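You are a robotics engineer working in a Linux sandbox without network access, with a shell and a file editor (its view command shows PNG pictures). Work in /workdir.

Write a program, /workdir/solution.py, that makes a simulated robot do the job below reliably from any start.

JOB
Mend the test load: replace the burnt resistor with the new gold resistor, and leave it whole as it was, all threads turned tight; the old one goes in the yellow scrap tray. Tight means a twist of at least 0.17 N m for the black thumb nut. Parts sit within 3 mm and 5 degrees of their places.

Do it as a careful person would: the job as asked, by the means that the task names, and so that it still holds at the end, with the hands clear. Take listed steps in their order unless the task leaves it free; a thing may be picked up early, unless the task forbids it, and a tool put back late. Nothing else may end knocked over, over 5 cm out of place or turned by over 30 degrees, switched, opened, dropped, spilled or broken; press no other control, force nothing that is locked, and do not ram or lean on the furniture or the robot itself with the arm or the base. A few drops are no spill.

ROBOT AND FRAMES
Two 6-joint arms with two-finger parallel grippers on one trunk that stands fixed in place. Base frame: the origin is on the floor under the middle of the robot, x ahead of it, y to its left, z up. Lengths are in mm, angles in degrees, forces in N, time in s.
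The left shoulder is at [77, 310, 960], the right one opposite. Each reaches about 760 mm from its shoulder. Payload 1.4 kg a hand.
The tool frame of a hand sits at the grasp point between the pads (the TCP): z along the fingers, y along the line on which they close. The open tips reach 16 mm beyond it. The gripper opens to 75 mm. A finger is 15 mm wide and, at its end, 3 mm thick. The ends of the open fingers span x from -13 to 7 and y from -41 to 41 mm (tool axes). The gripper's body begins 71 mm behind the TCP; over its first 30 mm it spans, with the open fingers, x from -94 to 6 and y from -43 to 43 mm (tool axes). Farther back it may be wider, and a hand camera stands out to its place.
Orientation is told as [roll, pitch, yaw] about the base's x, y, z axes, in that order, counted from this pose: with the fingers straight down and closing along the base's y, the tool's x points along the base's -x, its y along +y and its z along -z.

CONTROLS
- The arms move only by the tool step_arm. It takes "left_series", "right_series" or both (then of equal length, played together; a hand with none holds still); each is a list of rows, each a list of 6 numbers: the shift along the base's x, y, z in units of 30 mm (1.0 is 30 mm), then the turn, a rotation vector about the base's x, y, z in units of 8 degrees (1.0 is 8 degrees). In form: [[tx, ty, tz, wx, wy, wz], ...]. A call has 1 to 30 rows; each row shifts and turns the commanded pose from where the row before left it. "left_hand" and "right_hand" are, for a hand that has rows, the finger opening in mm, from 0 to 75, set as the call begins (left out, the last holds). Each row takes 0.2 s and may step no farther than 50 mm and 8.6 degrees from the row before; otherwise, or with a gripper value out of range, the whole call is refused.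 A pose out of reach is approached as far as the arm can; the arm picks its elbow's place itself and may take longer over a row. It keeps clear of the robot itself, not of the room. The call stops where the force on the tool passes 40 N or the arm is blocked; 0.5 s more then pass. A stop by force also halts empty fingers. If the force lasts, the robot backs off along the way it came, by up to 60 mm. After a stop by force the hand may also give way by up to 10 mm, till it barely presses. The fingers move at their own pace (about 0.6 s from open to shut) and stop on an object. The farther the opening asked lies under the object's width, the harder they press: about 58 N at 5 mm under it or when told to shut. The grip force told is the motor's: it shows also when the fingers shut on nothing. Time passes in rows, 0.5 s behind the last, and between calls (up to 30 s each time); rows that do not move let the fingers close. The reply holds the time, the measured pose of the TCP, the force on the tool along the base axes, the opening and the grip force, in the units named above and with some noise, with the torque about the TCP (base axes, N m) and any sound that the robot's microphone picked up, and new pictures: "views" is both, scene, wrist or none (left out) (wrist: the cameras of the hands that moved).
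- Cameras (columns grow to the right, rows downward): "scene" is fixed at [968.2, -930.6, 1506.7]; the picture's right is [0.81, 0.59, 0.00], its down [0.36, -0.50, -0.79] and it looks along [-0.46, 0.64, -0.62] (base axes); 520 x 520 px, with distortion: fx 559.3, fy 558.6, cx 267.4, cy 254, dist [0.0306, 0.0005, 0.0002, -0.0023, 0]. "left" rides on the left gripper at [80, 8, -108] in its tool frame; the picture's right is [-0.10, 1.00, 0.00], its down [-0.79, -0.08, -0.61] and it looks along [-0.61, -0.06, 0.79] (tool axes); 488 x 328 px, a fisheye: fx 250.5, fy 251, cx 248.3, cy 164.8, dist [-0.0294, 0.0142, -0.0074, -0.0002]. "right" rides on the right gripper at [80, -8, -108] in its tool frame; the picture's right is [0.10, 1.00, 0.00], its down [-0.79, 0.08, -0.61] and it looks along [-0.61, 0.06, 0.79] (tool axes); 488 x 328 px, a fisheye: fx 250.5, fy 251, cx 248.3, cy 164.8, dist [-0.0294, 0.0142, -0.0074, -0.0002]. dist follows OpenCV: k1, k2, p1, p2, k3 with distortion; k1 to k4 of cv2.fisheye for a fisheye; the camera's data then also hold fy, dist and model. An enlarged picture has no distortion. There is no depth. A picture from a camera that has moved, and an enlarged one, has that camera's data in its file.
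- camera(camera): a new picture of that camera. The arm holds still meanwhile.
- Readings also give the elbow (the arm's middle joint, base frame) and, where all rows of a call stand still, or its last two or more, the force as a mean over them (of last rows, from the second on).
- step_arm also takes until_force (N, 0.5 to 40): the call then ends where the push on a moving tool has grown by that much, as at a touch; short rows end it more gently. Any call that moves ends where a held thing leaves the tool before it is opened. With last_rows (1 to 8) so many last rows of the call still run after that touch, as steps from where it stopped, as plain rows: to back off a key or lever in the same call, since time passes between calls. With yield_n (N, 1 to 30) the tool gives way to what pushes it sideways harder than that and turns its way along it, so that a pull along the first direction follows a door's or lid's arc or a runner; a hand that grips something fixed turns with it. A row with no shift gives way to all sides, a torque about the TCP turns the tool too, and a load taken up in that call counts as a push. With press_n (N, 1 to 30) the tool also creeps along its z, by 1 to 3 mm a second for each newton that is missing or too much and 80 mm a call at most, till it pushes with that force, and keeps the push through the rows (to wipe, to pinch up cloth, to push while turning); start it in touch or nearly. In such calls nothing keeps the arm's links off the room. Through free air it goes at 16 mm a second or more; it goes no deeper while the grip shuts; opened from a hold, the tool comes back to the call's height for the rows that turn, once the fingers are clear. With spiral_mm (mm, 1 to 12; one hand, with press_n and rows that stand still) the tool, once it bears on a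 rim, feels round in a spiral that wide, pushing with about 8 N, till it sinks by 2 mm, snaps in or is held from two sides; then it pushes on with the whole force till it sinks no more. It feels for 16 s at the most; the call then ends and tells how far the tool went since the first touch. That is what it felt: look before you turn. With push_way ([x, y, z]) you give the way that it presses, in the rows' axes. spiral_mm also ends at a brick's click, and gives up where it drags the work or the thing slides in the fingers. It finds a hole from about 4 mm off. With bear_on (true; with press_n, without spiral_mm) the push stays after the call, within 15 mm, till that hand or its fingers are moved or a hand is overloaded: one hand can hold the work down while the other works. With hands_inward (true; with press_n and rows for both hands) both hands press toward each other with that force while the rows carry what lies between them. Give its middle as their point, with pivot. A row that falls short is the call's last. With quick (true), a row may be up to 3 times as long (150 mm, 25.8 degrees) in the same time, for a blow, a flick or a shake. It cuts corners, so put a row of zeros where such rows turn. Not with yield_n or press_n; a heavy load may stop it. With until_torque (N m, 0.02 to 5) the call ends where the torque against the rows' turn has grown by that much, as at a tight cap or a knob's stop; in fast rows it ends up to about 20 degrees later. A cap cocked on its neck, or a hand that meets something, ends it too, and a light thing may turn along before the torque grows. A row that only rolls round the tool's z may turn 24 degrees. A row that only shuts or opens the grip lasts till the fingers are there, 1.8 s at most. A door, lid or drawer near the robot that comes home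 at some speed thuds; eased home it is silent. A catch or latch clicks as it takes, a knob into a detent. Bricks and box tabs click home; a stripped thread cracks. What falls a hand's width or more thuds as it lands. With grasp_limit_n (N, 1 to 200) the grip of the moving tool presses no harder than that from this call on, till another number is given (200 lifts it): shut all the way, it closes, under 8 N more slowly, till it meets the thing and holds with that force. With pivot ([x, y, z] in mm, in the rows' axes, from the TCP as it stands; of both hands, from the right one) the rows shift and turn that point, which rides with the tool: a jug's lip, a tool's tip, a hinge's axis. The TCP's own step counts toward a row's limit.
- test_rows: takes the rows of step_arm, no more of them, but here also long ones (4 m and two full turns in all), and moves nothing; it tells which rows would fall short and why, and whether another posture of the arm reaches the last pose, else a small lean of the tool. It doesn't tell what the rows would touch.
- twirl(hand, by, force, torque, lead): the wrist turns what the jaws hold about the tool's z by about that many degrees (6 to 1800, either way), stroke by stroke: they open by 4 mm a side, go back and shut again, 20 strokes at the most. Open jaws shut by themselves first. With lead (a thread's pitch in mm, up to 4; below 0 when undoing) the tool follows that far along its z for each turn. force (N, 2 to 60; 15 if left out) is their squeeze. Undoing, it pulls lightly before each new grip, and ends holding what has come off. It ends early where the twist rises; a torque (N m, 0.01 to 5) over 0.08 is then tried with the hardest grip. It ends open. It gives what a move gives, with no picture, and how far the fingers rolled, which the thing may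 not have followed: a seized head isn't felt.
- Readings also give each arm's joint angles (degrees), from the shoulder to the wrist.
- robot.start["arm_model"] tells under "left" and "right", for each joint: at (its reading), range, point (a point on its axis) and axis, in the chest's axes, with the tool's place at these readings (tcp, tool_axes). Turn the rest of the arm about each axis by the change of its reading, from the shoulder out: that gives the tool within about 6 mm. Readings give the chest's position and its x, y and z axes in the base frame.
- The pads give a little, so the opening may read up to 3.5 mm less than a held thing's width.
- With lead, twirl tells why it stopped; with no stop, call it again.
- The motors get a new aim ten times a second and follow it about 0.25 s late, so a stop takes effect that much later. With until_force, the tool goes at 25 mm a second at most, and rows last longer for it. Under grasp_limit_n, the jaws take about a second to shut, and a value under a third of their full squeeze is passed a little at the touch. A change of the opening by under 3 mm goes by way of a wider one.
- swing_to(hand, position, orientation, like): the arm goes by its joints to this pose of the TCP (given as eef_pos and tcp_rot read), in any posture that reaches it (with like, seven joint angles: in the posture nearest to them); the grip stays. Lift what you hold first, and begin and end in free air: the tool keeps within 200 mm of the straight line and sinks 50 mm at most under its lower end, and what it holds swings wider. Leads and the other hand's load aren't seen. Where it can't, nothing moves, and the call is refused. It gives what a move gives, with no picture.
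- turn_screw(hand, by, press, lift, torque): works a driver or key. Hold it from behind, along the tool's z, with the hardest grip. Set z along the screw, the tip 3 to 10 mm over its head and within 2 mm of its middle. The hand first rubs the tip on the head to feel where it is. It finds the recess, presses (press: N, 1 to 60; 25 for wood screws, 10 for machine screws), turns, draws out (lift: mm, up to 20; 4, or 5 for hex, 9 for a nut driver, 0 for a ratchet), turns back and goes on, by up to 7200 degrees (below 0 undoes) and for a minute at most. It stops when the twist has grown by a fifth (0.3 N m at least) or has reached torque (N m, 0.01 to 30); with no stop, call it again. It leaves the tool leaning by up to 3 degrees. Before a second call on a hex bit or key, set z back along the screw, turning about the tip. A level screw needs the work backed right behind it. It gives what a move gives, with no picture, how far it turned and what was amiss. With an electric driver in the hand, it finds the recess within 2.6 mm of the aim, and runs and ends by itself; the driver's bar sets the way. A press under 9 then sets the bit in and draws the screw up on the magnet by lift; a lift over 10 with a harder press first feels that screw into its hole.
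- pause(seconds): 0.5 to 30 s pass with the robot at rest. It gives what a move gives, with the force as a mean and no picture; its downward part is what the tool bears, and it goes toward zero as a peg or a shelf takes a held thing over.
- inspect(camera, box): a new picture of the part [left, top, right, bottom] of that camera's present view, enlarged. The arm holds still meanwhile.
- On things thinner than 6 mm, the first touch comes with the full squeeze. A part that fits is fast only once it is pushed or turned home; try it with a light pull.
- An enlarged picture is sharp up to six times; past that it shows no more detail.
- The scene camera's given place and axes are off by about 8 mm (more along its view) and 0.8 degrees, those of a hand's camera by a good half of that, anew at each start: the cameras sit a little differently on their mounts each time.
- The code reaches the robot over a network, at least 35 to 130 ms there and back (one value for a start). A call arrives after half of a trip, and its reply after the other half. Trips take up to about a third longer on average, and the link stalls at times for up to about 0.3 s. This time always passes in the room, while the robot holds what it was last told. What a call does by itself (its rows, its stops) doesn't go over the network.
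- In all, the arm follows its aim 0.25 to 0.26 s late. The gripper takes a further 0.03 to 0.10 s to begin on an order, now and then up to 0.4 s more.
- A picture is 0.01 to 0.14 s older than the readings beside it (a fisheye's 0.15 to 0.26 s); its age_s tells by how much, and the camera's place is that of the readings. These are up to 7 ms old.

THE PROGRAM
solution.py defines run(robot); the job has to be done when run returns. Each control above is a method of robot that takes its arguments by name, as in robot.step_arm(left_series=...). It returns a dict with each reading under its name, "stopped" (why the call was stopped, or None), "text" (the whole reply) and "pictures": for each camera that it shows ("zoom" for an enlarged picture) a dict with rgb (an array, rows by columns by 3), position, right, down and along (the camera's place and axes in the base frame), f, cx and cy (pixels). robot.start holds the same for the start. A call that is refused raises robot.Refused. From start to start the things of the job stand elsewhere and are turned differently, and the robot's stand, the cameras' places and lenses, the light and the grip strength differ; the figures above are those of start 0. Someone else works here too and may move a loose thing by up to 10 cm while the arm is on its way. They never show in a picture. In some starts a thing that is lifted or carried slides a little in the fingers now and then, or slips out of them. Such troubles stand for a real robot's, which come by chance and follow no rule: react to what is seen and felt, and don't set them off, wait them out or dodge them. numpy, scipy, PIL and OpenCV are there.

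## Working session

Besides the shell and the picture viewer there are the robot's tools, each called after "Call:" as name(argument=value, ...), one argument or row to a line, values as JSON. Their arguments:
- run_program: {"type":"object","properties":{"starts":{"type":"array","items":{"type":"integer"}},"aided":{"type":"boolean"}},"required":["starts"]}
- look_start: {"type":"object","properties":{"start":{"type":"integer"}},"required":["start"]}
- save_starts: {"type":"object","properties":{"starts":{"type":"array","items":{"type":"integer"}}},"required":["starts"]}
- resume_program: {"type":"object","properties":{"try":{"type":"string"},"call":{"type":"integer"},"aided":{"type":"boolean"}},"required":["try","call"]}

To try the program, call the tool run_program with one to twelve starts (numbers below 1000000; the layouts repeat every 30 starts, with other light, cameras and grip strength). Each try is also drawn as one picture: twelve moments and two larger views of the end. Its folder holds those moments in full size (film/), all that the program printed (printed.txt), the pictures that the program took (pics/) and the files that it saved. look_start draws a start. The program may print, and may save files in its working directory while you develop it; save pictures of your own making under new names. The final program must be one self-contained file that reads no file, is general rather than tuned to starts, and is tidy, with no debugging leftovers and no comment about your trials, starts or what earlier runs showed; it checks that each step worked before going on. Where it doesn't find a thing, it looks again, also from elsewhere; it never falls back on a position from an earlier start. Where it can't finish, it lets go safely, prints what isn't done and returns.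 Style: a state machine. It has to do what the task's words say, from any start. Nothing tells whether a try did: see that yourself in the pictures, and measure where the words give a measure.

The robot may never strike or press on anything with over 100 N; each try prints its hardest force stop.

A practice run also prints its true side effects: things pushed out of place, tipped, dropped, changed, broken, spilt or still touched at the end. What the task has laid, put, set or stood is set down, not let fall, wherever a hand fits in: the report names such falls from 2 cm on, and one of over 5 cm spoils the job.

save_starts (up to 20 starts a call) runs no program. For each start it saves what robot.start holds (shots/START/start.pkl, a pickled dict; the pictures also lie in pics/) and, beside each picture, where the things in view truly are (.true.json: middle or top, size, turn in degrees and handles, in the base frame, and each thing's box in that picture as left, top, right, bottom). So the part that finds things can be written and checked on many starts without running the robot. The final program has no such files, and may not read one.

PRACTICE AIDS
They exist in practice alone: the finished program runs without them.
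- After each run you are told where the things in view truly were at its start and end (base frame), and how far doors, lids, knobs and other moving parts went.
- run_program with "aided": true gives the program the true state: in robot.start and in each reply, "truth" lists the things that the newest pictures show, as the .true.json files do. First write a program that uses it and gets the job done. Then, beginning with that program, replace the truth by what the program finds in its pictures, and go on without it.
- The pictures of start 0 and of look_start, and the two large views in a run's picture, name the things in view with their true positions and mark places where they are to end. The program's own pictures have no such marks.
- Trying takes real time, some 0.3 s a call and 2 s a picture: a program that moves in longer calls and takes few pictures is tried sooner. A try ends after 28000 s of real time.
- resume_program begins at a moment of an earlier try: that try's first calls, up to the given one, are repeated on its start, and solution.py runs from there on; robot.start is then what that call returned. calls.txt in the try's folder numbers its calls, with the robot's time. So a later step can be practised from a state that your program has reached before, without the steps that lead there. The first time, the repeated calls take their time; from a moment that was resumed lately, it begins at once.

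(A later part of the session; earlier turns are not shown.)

```bash
cd /workdir && cat src/g_bench.py
```

```text
# ------------------------------------------------------------------ the things on the bench

def is_red(r, g, b):
    return (r > 1.7 * g) & (r > 1.7 * b) & (r > 50)


def is_gold(r, g, b):
    return (r > 1.7 * b) & (g > 1.45 * b) & (g > .55 * r) & (r > 50)


def is_teal(r, g, b):
    return (g > 1.3 * r) & (b > 1.3 * r)


def is_dark(r, g, b):
    """Black or sooty brown."""
    return (r < 105) & ((g < 48) | (b < .82 * r) & (b > .42 * r) & (g > .6 * r))


def patches(mask):
    """The rows and columns of each connected patch of a mask, the largest first."""
    count, labels = cv2.connectedComponents(mask.astype(np.uint8))
    return [np.argwhere(labels == 1 + index) for index in np.argsort(-np.bincount(labels.ravel())[1:])[:30]]


def outline_of(points, shape):
    """Middle and size of the least rectangle round level points, and the heading that lays a shape along it."""
    middle, size, angle = cv2.minAreaRect(points[:, :2].astype(np.float32))
    extent = np.ptp(shape.corners, axis=0)
    return np.array(middle), np.sort(size), wrap(angle + 90 * ((size[0] > size[1]) != (extent[0] > extent[1])), 180)


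def misfit(shape, a, b):
    """How far, at most, a shape's corners lie apart in two poses: sideways and in height."""
    shifts = apply(a, shape.corners) - apply(b, shape.corners)
    return np.hypot(*shifts[:, :2].T).max(), np.abs(shifts[:, 2]).max()


def faces(view, place):
    """Whether the top of a thing in this pose faces the camera."""
    return unit(view.eye - place[:3, 3]) @ place[:3, 2] > .3


def print_on(view, place):
    """The print on a resistor's top: by what share each spot is lighter than those before and behind it."""
    grid = np.stack(np.meshgrid(np.arange(-22, 22.1, .5), np.arange(-5, 5.1, .5), [20.5]), -1)[:, :, 0]
    shade = cv2.GaussianBlur(np.abs(view.colours(apply(place, grid))[..., :2].sum(2)) + 1, (0, 0), 1.6)
    return shade / cv2.GaussianBlur(shade, (61, 1), 10) - 1 + 1e-6


def relief_on(view, place):
    """How much the shade varies from the hole to the rim of a nut's top. That is plain; the underside has a boss."""
    rings = np.array([np.c_[circle(0, 0, radius, 48), np.full(48, 15)] for radius in np.arange(5.2, 10.3, .25)])
    shade = cv2.GaussianBlur(view.colours(apply(place, rings))[..., :3].sum(2) + 15, (0, 0), 1)
    return np.median(np.ptp(shade, axis=0) / shade.mean(0))


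# yaw and roll: how the fingers lie to the part; tips: their height over its underside;
# shift: how far from its middle they take it; skew: by how much it turns as they shut on it
Grip = namedtuple("Grip", "yaw width opening tips cost shift skew roll", defaults=[0, 0, 0, 0])
# hold: the part's pose in the tool frame; place: in the work frame; retreat: the shift that takes the fingers off it
Way = namedtuple("Way", "cost grip hold place retreat", defaults=[None, None])
Goal = namedtuple("Goal", "cost pose")


class Part:
    """A loose thing.

    supports: what a fit of it must have where it is expected, and where it is sought. aside: about where it is to be set down for a while.
    entry: how far it rises from its seat before it is free.
    """

    def __init__(self, name, shape, colour, supports, grips=(), aside=None, entry=0.0, seat=None):
        self.name, self.shape, self.colour, self.grips = name, shape, colour, grips
        self.support, self.sure = supports
        self.aside, self.entry, self.seat, self.seated = aside, entry, seat, seat is not None
        self.size = np.sort(np.ptp(shape.corners, axis=0)[:2])
        self.small = self.size[1] < 100
        self.middle = shape.solids[-1].corners.mean(0)
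        self.outline = BLOCK if shape is RESISTOR else shape
        self.place, self.hold, self.lost = seat, None, seat is None
        self.looks, self.tried_holds, self.tried_places = [], [], []
        self.rise = 0.0    # of a nut: how far up its thread the strokes have taken it

    @property
    def slack(self):
        """A hold that has been taken is never quite the one planned, and so has some slack."""
        return 0 if self.hold is None else 4

    def turned(self, place, roll, yaw=0.0):
        """A pose after a roll about the part's x axis and a turn about its own upright."""
        return place @ about(self.middle, [roll, 0, 0]) @ flat(0, 0, 0, yaw)

    def alike(self, place):
        """The poses in which the part has the same outline as in this one."""
        rolls = (0, 180) if self.shape is NUT else (0, 90, -90, 180) if self.small else (0,)
        return [self.turned(place, roll, yaw) for roll, yaw in product(rolls, (0, 180))]

    def neighbours(self, place):
        """Other poses that a part may have if its colour suggests this one."""
        if self.shape is NUT:
            return [pose(apply(place, self.middle), rot([0, 0, yaw]) @ rot([roll, 0, 0])) @ pose(-self.middle)
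                    for roll, yaw in product((35, 90), range(0, 360, 45))]
        if self.small:
            return [self.turned(place, roll) for roll in range(0, 91, 18)]
        return [place @ about(self.middle, [0, roll, 0]) @ pose([0, shift, 0])
                for roll, shift in product((0, -18, 18), (0, -13, 13, -26, 26))]

    def tipping(self, place):
        """The rotation vector that lays the part, from this pose, on its nearest face."""
        axes = np.vstack([place[:3, :3].T, -place[:3, :3].T]) if self.small else [place[:3, 2]]
        if self.shape is NUT:
            axes = [axes[2], axes[5], unit(UP - place[2, 2] * place[:3, 2] + 1e-9 * place[:3, 0])]
        up = max(axes, key=lambda axis: axis[2])
        return np.cross(up, UP) * np.degrees(1 / np.sinc(np.arccos(min(up[2], 1)) / np.pi))

    def levelled(self, place):
        return about(apply(place, self.middle), self.tipping(place)) @ place

    def bottom(self, place):
        return apply(place, self.shape.corners)[:, 2].min()

    def grip_frame(self, place, grip):
        """The frame of a grip: the fingers close along its y axis, and its z is upright or along an edge that nearly is."""
        frame = place @ pose(self.middle, rot([grip.roll, 0, 0])) @ flat(0, 0, 0, grip.yaw) @ pose([grip.shift, 0, 0])
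        swivel = np.degrees(np.arctan2(frame[2, 0], frame[2, 2]))
        swivel -= wrap(swivel, 90) * (abs(wrap(swivel, 90)) < 20)
        return frame @ pose(rotation=rot([0, swivel, 0]) @ rot([0, 0, grip.skew]))

    def samples(self, low, high):
        """Points, relative to the part's middle, whose gaps to it lie in a range; of a large part, level with its plate."""
        shape = self.shape if self.small or self.shape is SINK else Shape(self.shape.solids[:1])
        border = high * np.array([1, 1, self.small])
        points = np.random.default_rng(0).uniform(shape.corners.min(0) - border, shape.corners.max(0) + border, (4000, 3))
        gaps = shape.gaps(points)
        return points[(gaps > low) & (gaps < high)][:150] - self.middle

    def likely_poses(self, votes, corner, step):
        """The few poses that have the most votes of a grid within the part and the fewest round it, with their scores."""
        random, count = np.random.default_rng(0), 400
        body, shell = self.samples(-20, 0), self.samples(1.5, 5 if self.small else 12)

        def gathered(points, middles, turns):
            cells = (middles[:, None] + points @ turns.as_matrix().transpose(0, 2, 1) - corner) / step
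            return map_coordinates(votes, cells.transpose(2, 0, 1), order=1, mode="nearest").mean(1)

        def score(*poses):
            return gathered(body, *poses) - gathered(shell, *poses) / 2

        chances = np.exp(10 * uniform_filter(votes, 4)).ravel()
        cells = np.unravel_index(random.choice(votes.size, count, p=chances / chances.sum()), votes.shape)
        middles, slant = corner + step * np.transpose(cells), 180 if self.small else 15
        turns = Rotation.from_euler("xyz", random.normal(0, [slant, slant, 180], (count, 3)), degrees=True)
        scores = score(middles, turns)
        for spread in np.geomspace(1, .04, 70):
            trial = (middles + random.normal(0, spread * self.size[0] / 4, (count, 3)),
                     Rotation.from_rotvec(random.normal(0, spread * 20 / self.size[1], (count, 3))) * turns)
            gains = score(*trial) - scores
            better = gains > 0
            middles[better], turns[better], scores = trial[0][better], trial[1][better], scores + better * gains
        found = []
        for index in np.argsort(-scores)[:count // 2]:
            place = pose(middles[index], turns[index].as_matrix()) @ pose(-self.middle)
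            inside = apply(place, body + self.middle)
            if all(self.shape.gaps(apply(inverse(other), inside)).max() > self.size[1] / 12 + 2 for _, other in found):
                found.append((scores[index], place))
            if len(found) == 4:
                break
        return found


MAP_STEP = 2.0
MAP = np.stack(np.meshgrid(np.arange(-200, 201, MAP_STEP), np.arange(-360, 601, MAP_STEP), indexing="ij"), -1)
OFF_BOARD = (np.abs(MAP - [-10, 0]) - [85, 235]).max(2)
LOOKOUTS = ((-30, 150), (-30, -100), (-90, 20), (0, 300), (70, 60), (50, -200), (-90, 250), (-90, -200), (0, 440))
VIEWPOINTS = ((-50, 12), (0, 30), (50, 12))    # the hand's turn and lean when it examines a spot
CLUE_LEVEL, TABLE_GREY = 28.0, 72
LEANS = (22, 15, 29, 8, 36, 40, 43, 46, 0, -12, -24, -34)
TIPS = [(roll, 0) for roll in (0, -16, 16, -28, 28, -36, 36)] + [(0, -28), (0, 28)]


class Bench:
    """Knows where the things are, looks for them and plans the hand's way among them."""

    def __init__(self, arm):
        self.arm, self.case, self.balance = arm, case_shape(()), np.ones(3)
        self.sound, self.label = [flat(0, y, SOCKET_FLOOR) for y in SOCKET_YS], 0.0
        round_about = [Grip(90, 24, 44, 3.5), Grip(90, 24, 33, 6, 20), Grip(0, 15, 28, 6, 20, roll=90)]
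        round_about += [Grip(0, 15, 36, 6, 50, 0, skew, 90) for skew in (-25, 25)]
        by_handle = [Grip(yaw, 56, 72, 7.5) for yaw in (0, 180)] + [Grip(yaw, 13, 32, 7.5, 20) for yaw in (-90, 90)]
        by_fins = [Grip(yaw, 36, 54, 3.5) for yaw in (-90, 90)]
        by_fins += [Grip(yaw, 36, 48, 8, 20, shift) for yaw, shift in product((-90, 90), (0, -30, 30))]
        by_sides = [Grip(0, 18, 32, 10.5)]
        by_sides += [Grip(0, 18, 28, *cramped, shift) for cramped, shift in product(((9, 15), (13, 30)), (0, -16, 16))]
        by_sides += [Grip(0, 18, 42, 10.5, 2 * abs(skew), 0, skew) for skew in (-30, -20, 20, 30)]
        by_body = [grip._replace(yaw=yaw, roll=roll) for grip, yaw, roll in product(by_sides, (0, 180), (0, 90))]
        by_body += [Grip(yaw, 56, *size) for yaw, size in product((-90, 90), ((72, 4), (72, 9), (65, 8, 15), (65, 12, 35)))]
        self.nuts = [Part(f"{name} thumb nut", NUT, is_dark, (.4, .5), round_about, (0, 100), STUD_TOP - NUT_SEAT,
                          flat(0, side * STUD_Y, NUT_SEAT)) for name, side in (("left", 1), ("right", -1))]
        self.cover = Part("cover", COVER, is_red, (.6, .75), by_handle, (0, 415), STUD_TOP - COVER_SEAT, flat(0, 0, COVER_SEAT))
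        self.sink = Part("heat sink", SINK, is_dark, (.25, .4), by_fins, (0, 280), STUD_TOP - SINK_SEAT, flat(0, 0, SINK_SEAT))
        self.burnt = Part("burnt resistor", BURNT, is_dark, (.3, .4), by_body, (-20, 190), SOCKET_RIM - SOCKET_FLOOR)
        self.spare = Part("new resistor", RESISTOR, is_gold, (.4, .45), by_body, (-20, 190), SOCKET_RIM - SOCKET_FLOOR)
        self.tray = Part("scrap tray", TRAY_OUTLINE, is_gold, (.5, .55))
        self.parts = [*self.nuts, self.cover, self.sink, self.burnt, self.spare, self.tray]

    def where(self, part):
        return part.place if part.hold is None else self.arm.tool @ part.hold

    def others(self, part=None):
        """The shapes and poses of the case and of all known things but this one."""
        return [(self.case, np.eye(4))] + [(TRAY if other is self.tray else other.shape, self.where(other))
                                           for other in self.parts if other is not part and other.place is not None]

    def gaps(self, points, part):
        """How far points are from the table, the robot's stand and all things but one part."""
        things = [(STAND, flat(*self.arm.foot[:2], 0, heading(self.arm.calibration.origin))),
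                  (BOARD, np.eye(4)), (BRACKETS, np.eye(4)), *self.others(part)]
        return np.min([points[:, 2], *(shape.gaps(apply(inverse(place), points)) for shape, place in things)], 0)

    # ---- seeing

    def fit_case(self, search):
        """A view of the cover, or of the case while that is open, its fit, and its pose in the work frame."""
        if self.cover.seated:
            shape, place, others = COVER, self.cover.seat, self.others(self.cover)
        else:
            shape, place, others = self.case, np.eye(4), self.others()[1:]
        for reach in (search, search + 12):
            view = self.arm.look_at(apply(place, shape.corners), reach + 4)
            fit = view.fit(shape, place, [6, 6, 6, 2, 2, 2], others, reach, reach / 4, 1.5 + reach / 8)
            if fit.support > .6 and fit.count > 70:
                return view, fit, place
        raise Setback("the case does not show where it should be")

    def sight_case(self, search=4.0):
        """Corrects the calibration by a look at the case. Returns the view."""
        view, fit, place = self.fit_case(search)
        self.arm.calibration.learn(view, fit, place)
        return view

    def height_over_case(self):
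        """The height of the fingers in the case's own frame, even if that is off the board."""
        view, fit, place = self.fit_case(6)
        return apply(place @ inverse(fit.pose) @ view.tool, GRIP_POINT)[2]

    def sight_stud(self, nut):
        """Sets a nut's seat by its stud, which has play in the cover's hole."""
        view = self.sight_case(8)
        fit = view.fit(STUD, nut.seat, [2, 2, .05, .05, .05, .05], [(nut.shape, self.where(nut))], 2.5)
        if fit.support > .4:
            nut.seat = flat(*fit.pose[:2, 3], NUT_SEAT)

    def agreed(self, part, shape, views, guess, search, prior):
        """The pose on which a shape's fits to some pictures agree, and each of those pictures with its own fit.

        One picture tells little of depth and slant. prior: how far guess may be off, in its three shifts and three turns.
        """
        centred, (depth, slant) = guess @ pose(part.middle), (8, 7) if shape in (NUT, BURNT, BLOCK) else (3, 3)
        fits = [view.fit(shape, guess, [search, search, 8, 12, 12, 12], self.others(part), search,
                         0 if shape is NUT else search, 2.5) for view in views]
        changes = np.array([difference(centred, fit.pose @ pose(part.middle)) for fit in fits])
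        rays = [unit(centred[:3, 3] - view.eye) for view in views]
        trust = np.array([inverse(np.kron(np.diag([3, slant ** 2]), np.eye(3))
                                  + np.kron(np.diag([depth ** 2, 4 - slant ** 2]), np.outer(ray, ray))) for ray in rays])
        weights = supports = np.array([fit.support for fit in fits])
< truncated lines 267-408 >
..."""Seeks a part's pose in some pictures: roughly by its colour, and then by its edges."""
        corner, step = np.r_[spot - reach, -6], 3 if part.small else 4
        grid = np.stack(np.meshgrid(*map(np.arange, corner, np.r_[spot + reach, 100], [step] * 3), indexing="ij"), -1)
        guesses = [place for score, place in part.likely_poses(self.votes(part, views, grid), corner, step) if score > .45]
        if not guesses:
            return False
        guesses.append(part.levelled(guesses[0]))
        if part.seat is not None and length((guesses[0] - part.seat)[:3, 3]) < 30:
            guesses.append(part.seat)
        results, centre = [], guesses[0]
        for _ in range(3):
            results += [self.agreed(part, part.outline, views, guess, 4 if part.small else 8, [10, 10, 10, 20, 20, 20])
                        for guess in guesses]
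            fit, looks = max(results, key=lambda result: result[0].support * self.convinces(part, result[0]) + result[0].support)
            if fit.support > part.sure + .15:
                break
            guesses, centre = part.neighbours(centre), fit.pose
        if fit.support < part.sure or not self.convinces(part, fit):
            return False
        self.take(part, views[-1], fit.pose, looks)
        middle = apply(part.place, part.middle)
        over = part.bottom(part.place) - BOARD_TOP * (BOARD.gaps(np.array([[*middle[:2], 4]]))[0] < 0)
        if part.small and length(part.tipping(part.place)) < .1 and abs(over) < 6.5 and not is_in_case(middle):
            part.place = raised(part.place, -over)
        return True

    def find(self, part, first=LOOKOUTS[0]):
        """Looks for a part afresh: where it last was or else at a first spot, and then all over the bench."""
        first, tried = np.array(first if part.place is None else part.place[:2, 3]), []
        part.lost, part.seated = True, False
        for lookout in [first, *sorted(LOOKOUTS, key=lambda spot: length(spot - first))]:
            self.look_down_on(lookout)
            spots = sorted(self.clues(part, self.overview()), key=lambda spot: length(spot - first))[:3]
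            for spot in spots + [first] * (lookout is first and part.place is not None):
                if all(length(spot - other) > 25 for other in tried):
                    tried.append(spot)
                    if view := self.examine(part, spot):
                        return self.judge_seat(part, view)
        raise Setback(f"the {part.name} is not to be found")

    def locate(self, part):
        """Makes sure where a part lies, and whether it is in its seat."""
        if not part.lost:
            self.look_down_on(part.place[:2, 3], part.place[2, 3] + 90)
            with suppress(Setback):
                if is_in_case(part.place[:3, 3]):
                    view = self.sight_case(8)
                    if part is self.burnt and part.seated and self.is_sooty(view, part.seat):
                        return
                return self.judge_seat(part, self.see(part, 8))
        self.find(part)

    def is_sooty(self, view, place):
        """Whether the top of a resistor at this place is much darker than those of the sound ones."""
        top = np.stack(np.meshgrid(np.linspace(-24, 24, 13), np.linspace(-6, 6, 5), [20]), -1)[:, :, 0]
        shades = [np.median(view.colours(apply(flat(0, y, SOCKET_FLOOR), top))[..., 1]) for y in SOCKET_YS]
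        return np.median(view.colours(apply(place, top))[..., 1]) < .45 * max(shades)

    def judge_seat(self, part, view):
        """Notes whether a part just seen is in its seat; for a nut, whether it is on its stud and how high."""
        if part.seat is None:
            return
        middle = part.shape.corners.mean(0)
        ray, target = apply(part.place, middle) - view.eye, apply(part.seat, middle)
        if part.shape is NUT:
            offset = view.eye + ray * ((target - view.eye)[:2] @ ray[:2]) / (ray[:2] @ ray[:2]) - target
            part.seated = length(offset[:2]) < 3.5 and -3.5 < offset[2] < THREAD_LENGTH + 4.5
            place = raised(part.seat, offset[2])
        else:
            depth = np.clip(length(target - view.eye) - length(ray), -8, 2.5)
            sideways, upward = min(misfit(part.shape, pose(depth * unit(ray)) @ part.place, part.seat @ flat(0, 0, 0, turn))
                                   for turn in (0, 180))
            part.seated, place = sideways < 2.5 and upward < 2, part.seat
        if part.seated:
            part.place = place

    def read_sockets(self):
        """Tells the burnt resistor from the sound ones by the ends that show beside the heat sink."""
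        view = self.sight_case(8)
        end = np.stack(np.meshgrid(np.linspace(-26, -21, 4), np.linspace(-5, 5, 5), [SINK_SEAT]), -1)[:, :, 0]
        golds = [np.mean(view.colours(end + [0, y, 0]) @ GOLD) for y in SOCKET_YS]
        sound = [y for y, gold in zip(SOCKET_YS, golds) if gold > .5 * max(golds)]
        if len(sound) != len(SOCKET_YS) - 1:
            raise Setback("the burnt resistor is not to be told from the others")
        self.case, self.sound = case_shape(sound), [flat(0, y, SOCKET_FLOOR) for y in sound]
        self.burnt.seat = self.burnt.place = self.spare.seat = flat(0, SOCKET_YS[np.argmin(golds)], SOCKET_FLOOR)
        self.burnt.seated, self.burnt.lost = True, False

    def read_label(self):
        """Notes how the labels of the sound resistors read."""
        view = self.sight_case(8)
        self.label = unit(sum(print_on(view, place) for place in self.sound))

    # ---- planning

    def free_ground(self, view, part):
        """For the board's top and for the table, where a part may reach: bare ground, and a little over the board's edge."""
        back = inverse(part.place)
        own = part.shape.hides(apply(back, view.eye), apply(back, map_at(4.0).reshape(-1, 3)), 10).reshape(OFF_BOARD.shape)
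        own &= part.hold is None
        colours, seen = self.ground(view, BOARD_TOP)
        teal = cv2.morphologyEx(is_teal(*colours).astype(np.uint8), cv2.MORPH_CLOSE, np.ones((5, 5))) > 0
        board = seen & np.where(OFF_BOARD < -6, teal | own, OFF_BOARD < 14)
        colours, seen = self.ground(view, 0.0)
        shades = np.log(np.stack([cv2.GaussianBlur(colour, (0, 0), 1) for colour in np.maximum(colours, 0)]) + 20)
        plain = (np.max([np.hypot(*np.gradient(shade)) for shade in shades], 0) < .07) & (np.ptp(shades, axis=0) < .25)
        table = seen & (plain | own) & (OFF_BOARD > 0) & (np.abs(MAP[..., 0] + 10) < 105) & (MAP[..., 1] > 0)
        return {BOARD_TOP: cv2.erode(board.astype(np.uint8), np.ones((5, 5))) > 0,
                0.0: cv2.erode(table.astype(np.uint8), np.ones((13, 13))) > 0}

    def attitudes(self, part, yaw):
        """The ways, each with its cost, in which a part may be set down with this heading.

        A small part is to come nearer to the way it goes in. It may be let go on an edge, so that it tips over onto
        a face. If that is a side, its top best faces away from the case, where the hand can roll it on.
        """
        if not part.small:
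            return [Goal(0, flat(0, 0, 0, yaw))]
        goals = []
        for face, (roll, pitch) in product((0, 90, -90, 180), TIPS):
            tip = abs(roll + pitch)
            if tip <= (32 if part.shape is not NUT else 16 if abs(face) == 90 else 36):
                place = part.turned(pose(rotation=rot([0, 0, yaw]) @ rot([0, pitch, 0])), face + roll)
                turned = abs(wrap(yaw - 180 * (face == 90))) * (part is self.spare or abs(face) == 90)
                goals.append(Goal(abs(face) + tip ** 2 / 50 + (turned / 10 + 20 * (turned > 60)) / (3 if tip else 1),
                                  pose(-np.r_[apply(place, part.middle)[:2], part.bottom(place)]) @ place))
        return goals

    def parking(self, part):
        """Free places where a part can be set down; not soon again as it has lain before to no avail."""
        self.look_down_on((-45, min(part.aside[1] - 75, 240)), 190, square=True)
        free, goals = self.free_ground(self.overview(), part), []
        open_ground = (np.abs(MAP) > BRACKETS.corners.max(0)[:2]).any(2).astype(np.uint8)
        for other in self.parts:
            if other is not part and other.place is not None and not other.seated:
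                cv2.fillConvexPoly(open_ground, footprint(apply(other.place, other.shape.corners)[:, :2] - MAP[0, 0]), 0)
        to_be_turned = part is self.spare or tilt(part.place) > 45
        room = cv2.distanceTransform(open_ground, cv2.DIST_L2, 5) * MAP_STEP - 22 * to_be_turned
        for yaw, (level, bare) in product(range(0, 360, 20 if part.small else 90), free.items()):
            outline = footprint(apply(flat(0, 0, 0, yaw), part.shape.corners)[:, :2] + 55 * MAP_STEP)
            gaps = cv2.erode(room * bare, cv2.fillConvexPoly(np.zeros((111, 111), np.uint8), outline, 1), borderValue=0)
            fits = (gaps > 8) & ((OFF_BOARD < -18) | (level == 0))
            spots, attitudes = MAP[fits], self.attitudes(part, yaw)
            costs = np.hypot(*(spots - part.aside).T) / 10 + np.maximum(25 - gaps[fits], 0) / 2
            for _ in range(5):
                if len(spots):
                    spot = spots[np.argmin(costs)]
                    goals += [Goal(costs.min() + cost, pose([*spot, level]) @ place) for cost, place in attitudes]
                    apart = np.hypot(*(spots - spot).T) > 32
                    spots, costs = spots[apart], costs[apart]
        return [Goal(cost + 30 * any(length(difference(place, tried)) < 50 for tried in part.tried_places), place)
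                for cost, place in goals]

    def tray_places(self):
        """Where the burnt resistor can be laid in the tray: flat, or tipped so that the arm reaches farther."""
        tray, goals = self.tray.place, []
        axis = rot([0, 0, self.arm.bearing(tray[:3, 3]) - heading(tray)])[:, 1]
        for x, y, yaw, tip in product((0, -18, 18), (0, -18, 18), range(0, 360, 15), (0, 10, 20)):
            place = pose([x, y, 0], rot(-tip * axis)) @ flat(0, 0, 0, yaw)
            corners = apply(place, BURNT.corners)
            if (np.abs(corners[:, :2]) < [50, 35]).all():
                goals.append(Goal(np.hypot(x, y) / 5 + tip, tray @ raised(place, TRAY_FLOOR - corners[:, 2].min())))
        return goals

    def is_in_tray(self, place):
        return (np.abs(apply(inverse(self.tray.place) @ place, self.burnt.middle) - [0, 0, 14]) < [50, 35, 14]).all()

    def clearance(self, tool, width, part=None, carried=None, lift=0.0):
        """The least gap between the hand, with what it carries, and all things but one part; the fingers count as lifted."""
        points = np.vstack([apply(raised(tool, lift), finger_probes(round(width))), apply(tool, WRIST.probes(12))])
        if carried is not None:
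            points = np.vstack([points, apply(tool @ carried.hold, carried.shape.probes())])
        return self.gaps(points[points[:, 2] < max(100, points[:, 2].min() + 1)], part).min()

    def strain(self, tool, slack=0.0):
        """How awkward a pose is for the hand, or several are; infinite if the wrist is not to bend so far."""
        yaw, lean, roll = hand_angles(tool)
        turn = np.abs(wrap(yaw - self.arm.bearing(tool[..., :3, 3])))
        possible = (lean > min(LEANS) - 2 - slack) & (lean < max(LEANS) + 2 + slack) & (np.abs(roll) < 30) & (turn < 135)
        return np.where(possible, (turn / 40) ** 2 + np.abs(lean - LEANS[0]) / 4 + 15 * (lean < 0) + np.abs(roll) / 3, np.inf)

    def allows(self, tool, grip, part, gap=2.5):
        """Whether the hand can come down to a pose with its fingers open, and keep a gap from other things."""
        slack = part.slack
        return (self.strain(tool, slack) < np.inf
                and all(self.arm.margin(raised(tool, height)) > -slack - height / 15 for height in (0, 45))
                and self.clearance(tool, grip.opening, part, lift=gap + .5 + slack) > gap)

    def ways_to_hold(self, part, leans=LEANS):
        """The holds that the hand can take on a part where it lies."""
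        ways, places = [], [part.place]
        if part.shape is NUT:
            level = np.degrees(np.arctan2(-part.place[2, 0], part.place[2, 1]))
            places = [part.turned(part.place, 0, level + spin) for spin in range(0, 360, 30)]
        for place, grip in product(places, part.grips):
            frame = part.grip_frame(place, grip)
            heights = apply(inverse(frame) @ place, part.shape.corners)[:, 2]
            tips = max(grip.tips - part.middle[2], heights.min() + 3.5)
            for tool in (frame @ hand_above(tips, 0, lean) for lean in leans):
                if self.allows(tool, grip, part, .5):
                    hold = inverse(tool) @ place
                    cramp = sum(cost for gap, cost in ((2.5, 50), (7, 6)) if not self.allows(tool, grip, part, gap))
                    failures = sum(length(difference(tool, tried)) < 9 for tried in part.tried_holds)
                    ways.append(Way(grip.cost + self.strain(tool) + cramp + 15 * failures, grip, hold, place,
                                    (heights.max() - tips + 6) * frame[:3, 2]))
        return ways

    def choose(self, part, ways, goals):
        """The easiest way to hold and the goal pose that go together; None for both if there are none."""
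        if ways and goals:
            extra, poses = map(np.array, zip(*goals))
            costs = np.array([way.cost + extra + self.strain(poses @ inverse(way.hold), part.slack) for way in ways])
            for way, goal in zip(*np.unravel_index(np.argsort(costs, None)[:6000], costs.shape)):
                if self.allows(poses[goal] @ inverse(ways[way].hold), ways[way].grip, part):
                    return ways[way], poses[goal]
        return None, None

    def travel(self, target, opening=None):
        """Moves to a pose, as low over the things in between as is safe."""
        arm = self.arm
        carried = next((part for part in self.parts if part.hold is not None), None)
        heights = [apply(tool, GRIP_POINT)[2] for tool in (arm.tool, target)]
        for level in np.arange(min(heights), 130, 12).tolist() + [130]:
            corners = [arm.above(tool, level - height) for tool, height in zip((arm.tool, target), heights)]
            if all(self.clearance(tool, max(arm.width, opening or 0), carried, carried) > 12
                   for tool in arm.path(*corners, 15, 15)):
                break
        arm.go(*corners, target, opening=opening)


def is_in_case(point, border=0.0):
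    return (np.abs(point[:2]) - border < [50, 92]).all()


def map_at(level):
    return np.dstack([MAP, np.full(MAP.shape[:2], level)])


def footprint(points):
    """The outline of points, in cells of the map."""
    return cv2.convexHull(np.round(points[:, ::-1] / MAP_STEP).astype(np.int32))


@cache
def finger_probes(width):
    return Shape(finger_solids(width)).probes(4)
```

```bash
cd /workdir && sed -n 262,412p src/g_bench.py
```

```text
        changes = np.array([difference(centred, fit.pose @ pose(part.middle)) for fit in fits])
        rays = [unit(centred[:3, 3] - view.eye) for view in views]
        trust = np.array([inverse(np.kron(np.diag([3, slant ** 2]), np.eye(3))
                                  + np.kron(np.diag([depth ** 2, 4 - slant ** 2]), np.outer(ray, ray))) for ray in rays])
        weights = supports = np.array([fit.support for fit in fits])
        for _ in range(6):
            step = np.linalg.solve(np.einsum("n,nij->ij", weights, trust) + np.diag(1 / np.square(prior)),
                                   np.einsum("n,nij,nj->i", weights, trust, changes))
            weights = supports / (1 + (np.einsum("ni,nij,nj->n", changes - step, trust, changes - step) / 25) ** 2)
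        fit = Fit(moved(centred, step) @ pose(-part.middle), np.sort(weights)[-2:].mean(), sum(fit.count for fit in fits), None)
        return fit, [(view, each.pose) for view, each, weight in zip(views, fits, weights) if weight > .6 * part.support]

    def right_way_round(self, part, place, earlier):
        """Of the poses with one outline, the one that the part's looks speak for; else the nearest to an earlier one."""

        def merit(choice):
            turn = inverse(place) @ choice
            shown = [(view, own @ turn) for view, own in part.looks]
            if part is self.spare:
                return np.mean([self.likeness(*look) for look in shown if faces(*look)] or [.4])
            if part.shape is NUT:
                return sum(side * np.tanh(2 - 10 * relief_on(view, own)) for view, top in shown
                           for side, own in ((1, top), (-1, part.turned(top, 180))) if faces(view, own))
            return 0.0

        part.looks = [(view, min(part.alike(own), key=lambda each: length(difference(each, place)))) for view, own in part.looks]
        return max(part.alike(place),
                   key=lambda choice: merit(choice) + choice[2, 2] / 10 - length(difference(earlier, choice)[3:]) / 5000)

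    def likeness(self, view, place):
        """How much the top of this pose looks like a label, and like the known one."""
        prints = [print_on(view, place @ pose([x, y, 0])) for x, y in product((0, -1.5, 1.5), (0, -1, 1))]
        contrast = np.median(np.abs(prints[0]))
        return contrast + (contrast > .075) * (1 + max((unit(each) * self.label).sum() for each in prints) / 2)

    def see(self, part, search=5.0):
        """Measures a part's pose near the one that it is thought to have, unless it is out of sight. Returns the view."""
        guess = self.where(part)
        level = part.hold is None and length(part.tipping(guess)) < .1
        in_seat = part.seat is not None and length((guess - part.seat)[:3, 3]) < part.entry + 2
        for reach, slant in ((search, .7 if level else 3), (search + 10, 12)):
            view = self.arm.look_at(apply(guess, part.shape.corners), reach + 6)
            if len(view.visible_edges(part.outline, guess, self.others(part))) < 25:
                return view
            if part.small and part.hold is None and not in_seat:
                fit, looks = self.agreed(part, part.outline, [view], guess, reach, [reach + 4, reach + 4, 1, 2, 2, 20])
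            else:
                fit, looks = view.fit(part.shape, guess, [reach, reach, 2 + slant / 2, slant, slant, max(reach, slant)],
                                      self.others(part), reach, 0 if part.shape is NUT else reach), []
            if self.convinces(part, fit):
                self.take(part, view, fit.pose, looks)
                return view
        raise Setback(f"the {part.name} does not show where it should be")

    def convinces(self, part, fit):
        """Whether a fit is good, and not one of another thing that looks alike."""
        middle = apply(fit.pose, part.middle)
        return fit.support > part.support and fit.count > 20 and all(
            shape.gaps(apply(inverse(place), [middle]))[0] > 0
            for shape, place in self.look_alikes(part) if shape is not TRAY_OUTLINE)

    def take(self, part, view, place, looks):
        """Notes a part's fitted pose. One that lies nearly level is taken to lie level."""
        if looks:
            part.looks = [(seen, own) for seen, own in part.looks[-8:]
                          if np.hypot(*(apply(own, part.middle) - apply(place, part.middle))[:2]) < 8] + looks
            place = self.right_way_round(part, place, place if part.place is None else part.place)
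            if part.outline is not part.shape:
                place = self.agreed(part, part.shape, [seen for seen, _ in looks], place, 3, [6, 6, 4, 6, 6, 10])[0].pose
        if part.hold is not None:
            part.hold, part.looks = inverse(view.tool) @ place, []
        elif length(part.tipping(place)) < (9 if part.small else 2):
            place = part.levelled(place)
        part.place, part.lost = place, False

    def look_down_on(self, point, height=160.0, square=False):
        """Brings the camera over a point: facing away from the arm's foot, or square to the work frame."""
        point = np.r_[point[:2], height]
        yaw = 0.0 if square else self.arm.bearing(point)
        spot = point - 55 * rot([0, 0, yaw])[:, 0]
        empty = all(part.hold is None for part in self.parts)
        self.travel(self.arm.over(spot, yaw - self.arm.bearing(spot)), 0 if empty and square else None)

    def colours(self, view, grid):
        """Red, green and blue at a grid of points, balanced."""
        return np.moveaxis(view.colours(grid)[..., :3] * self.balance, -1, 0)

    def ground(self, view, level):
        """The bench as seen from straight above: its colours at a level, and where that level shows."""
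        grid = map_at(level)
        return self.colours(view, grid), view.sees(grid.reshape(-1, 3)).reshape(grid.shape[:2])

    def overview(self):
        """The camera's whole picture. The grey of the table in it sets the balance of the colours."""
        view = self.arm.look()
        colours, seen = self.ground(view, 0.0)
        table = seen & (OFF_BOARD > 10) & (np.abs(MAP[..., 0]) < 135)
        if table.sum() > 500:
            self.balance = self.balance * TABLE_GREY / np.maximum(np.median(colours[:, table], 1), 1)
        return view

    def look_alikes(self, part):
        """The shapes and poses of known things whose colour a part may be taken for."""
        things = [(other.shape, self.where(other)) for other in self.parts
                  if other is not part and not other.lost and other.colour is part.colour
                  and not (other is self.sink and self.cover.seated)]
        if part.colour is is_gold:
            things += [(RESISTOR, place) for place in self.sound]
        return things + [(COVER_HANDLE, self.cover.place)] * (part.colour is is_dark)

    def shows(self, part, view, grid):
        """Where on a grid of points a picture has the part's colour, and where nothing else accounts for that."""
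        coloured = part.colour(*self.colours(view, grid))
        unexplained = coloured.copy()
        unexplained[coloured] = view.sees(view.on_plane(view.project(grid[coloured]), 0.0), self.look_alikes(part))
        return coloured, unexplained

    def clues(self, part, view):
        """The spots where a picture shows enough of the part's colour."""
        mask = (self.shows(part, view, map_at(CLUE_LEVEL))[1] & (np.abs(MAP[..., 0]) < 150)).astype(np.uint8)
        if part.shape is not NUT:
            mask = cv2.morphologyEx(mask, cv2.MORPH_CLOSE, None)
        return [MAP[tuple(patch.T)].mean(0) for patch in patches(cv2.morphologyEx(mask, cv2.MORPH_OPEN, None))
                if len(patch) * MAP_STEP ** 2 > .2 * part.size.prod()]

    def votes(self, part, views, grid):
        """For each point of a grid, from -1 to 1, how far the pictures speak for the part being there."""
        points, others = grid.reshape(-1, 3), self.others(part)
        votes = np.zeros(len(points))
        for view in views:
            coloured, unexplained = self.shows(part, view, grid)
            votes += (unexplained + (coloured - 1.0)).ravel() * view.sees(points, others) / len(views)
        return np.where(self.gaps(points, part) < -1, -1, votes).reshape(grid.shape[:3])

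    def examine(self, part, spot):
        """Looks at a spot from three sides, and notes the part's pose if it is there. Returns a view then."""
        arm, centre, reach, views = self.arm, np.r_[spot, CLUE_LEVEL], part.size[1] / 2 + 35, []
        for turn, lean in VIEWPOINTS:
            self.travel(arm.facing(centre, turn, lean), 75)
            if is_in_case(centre, 50):
                with suppress(Setback):
                    self.sight_case(8)
            views.append(arm.look_at(centre[None], reach))
        return views[-1] if self.make_out(part, views, spot, reach) else None

    def make_out(self, part, views, spot, reach):
        """Seeks a part's pose in some pictures: roughly by its colour, and then by its edges."""
        corner, step = np.r_[spot - reach, -6], 3 if part.small else 4
        grid = np.stack(np.meshgrid(*map(np.arange, corner, np.r_[spot + reach, 100], [step] * 3), indexing="ij"), -1)
        guesses = [place for score, place in part.likely_poses(self.votes(part, views, grid), corner, step) if score > .45]
        if not guesses:
```

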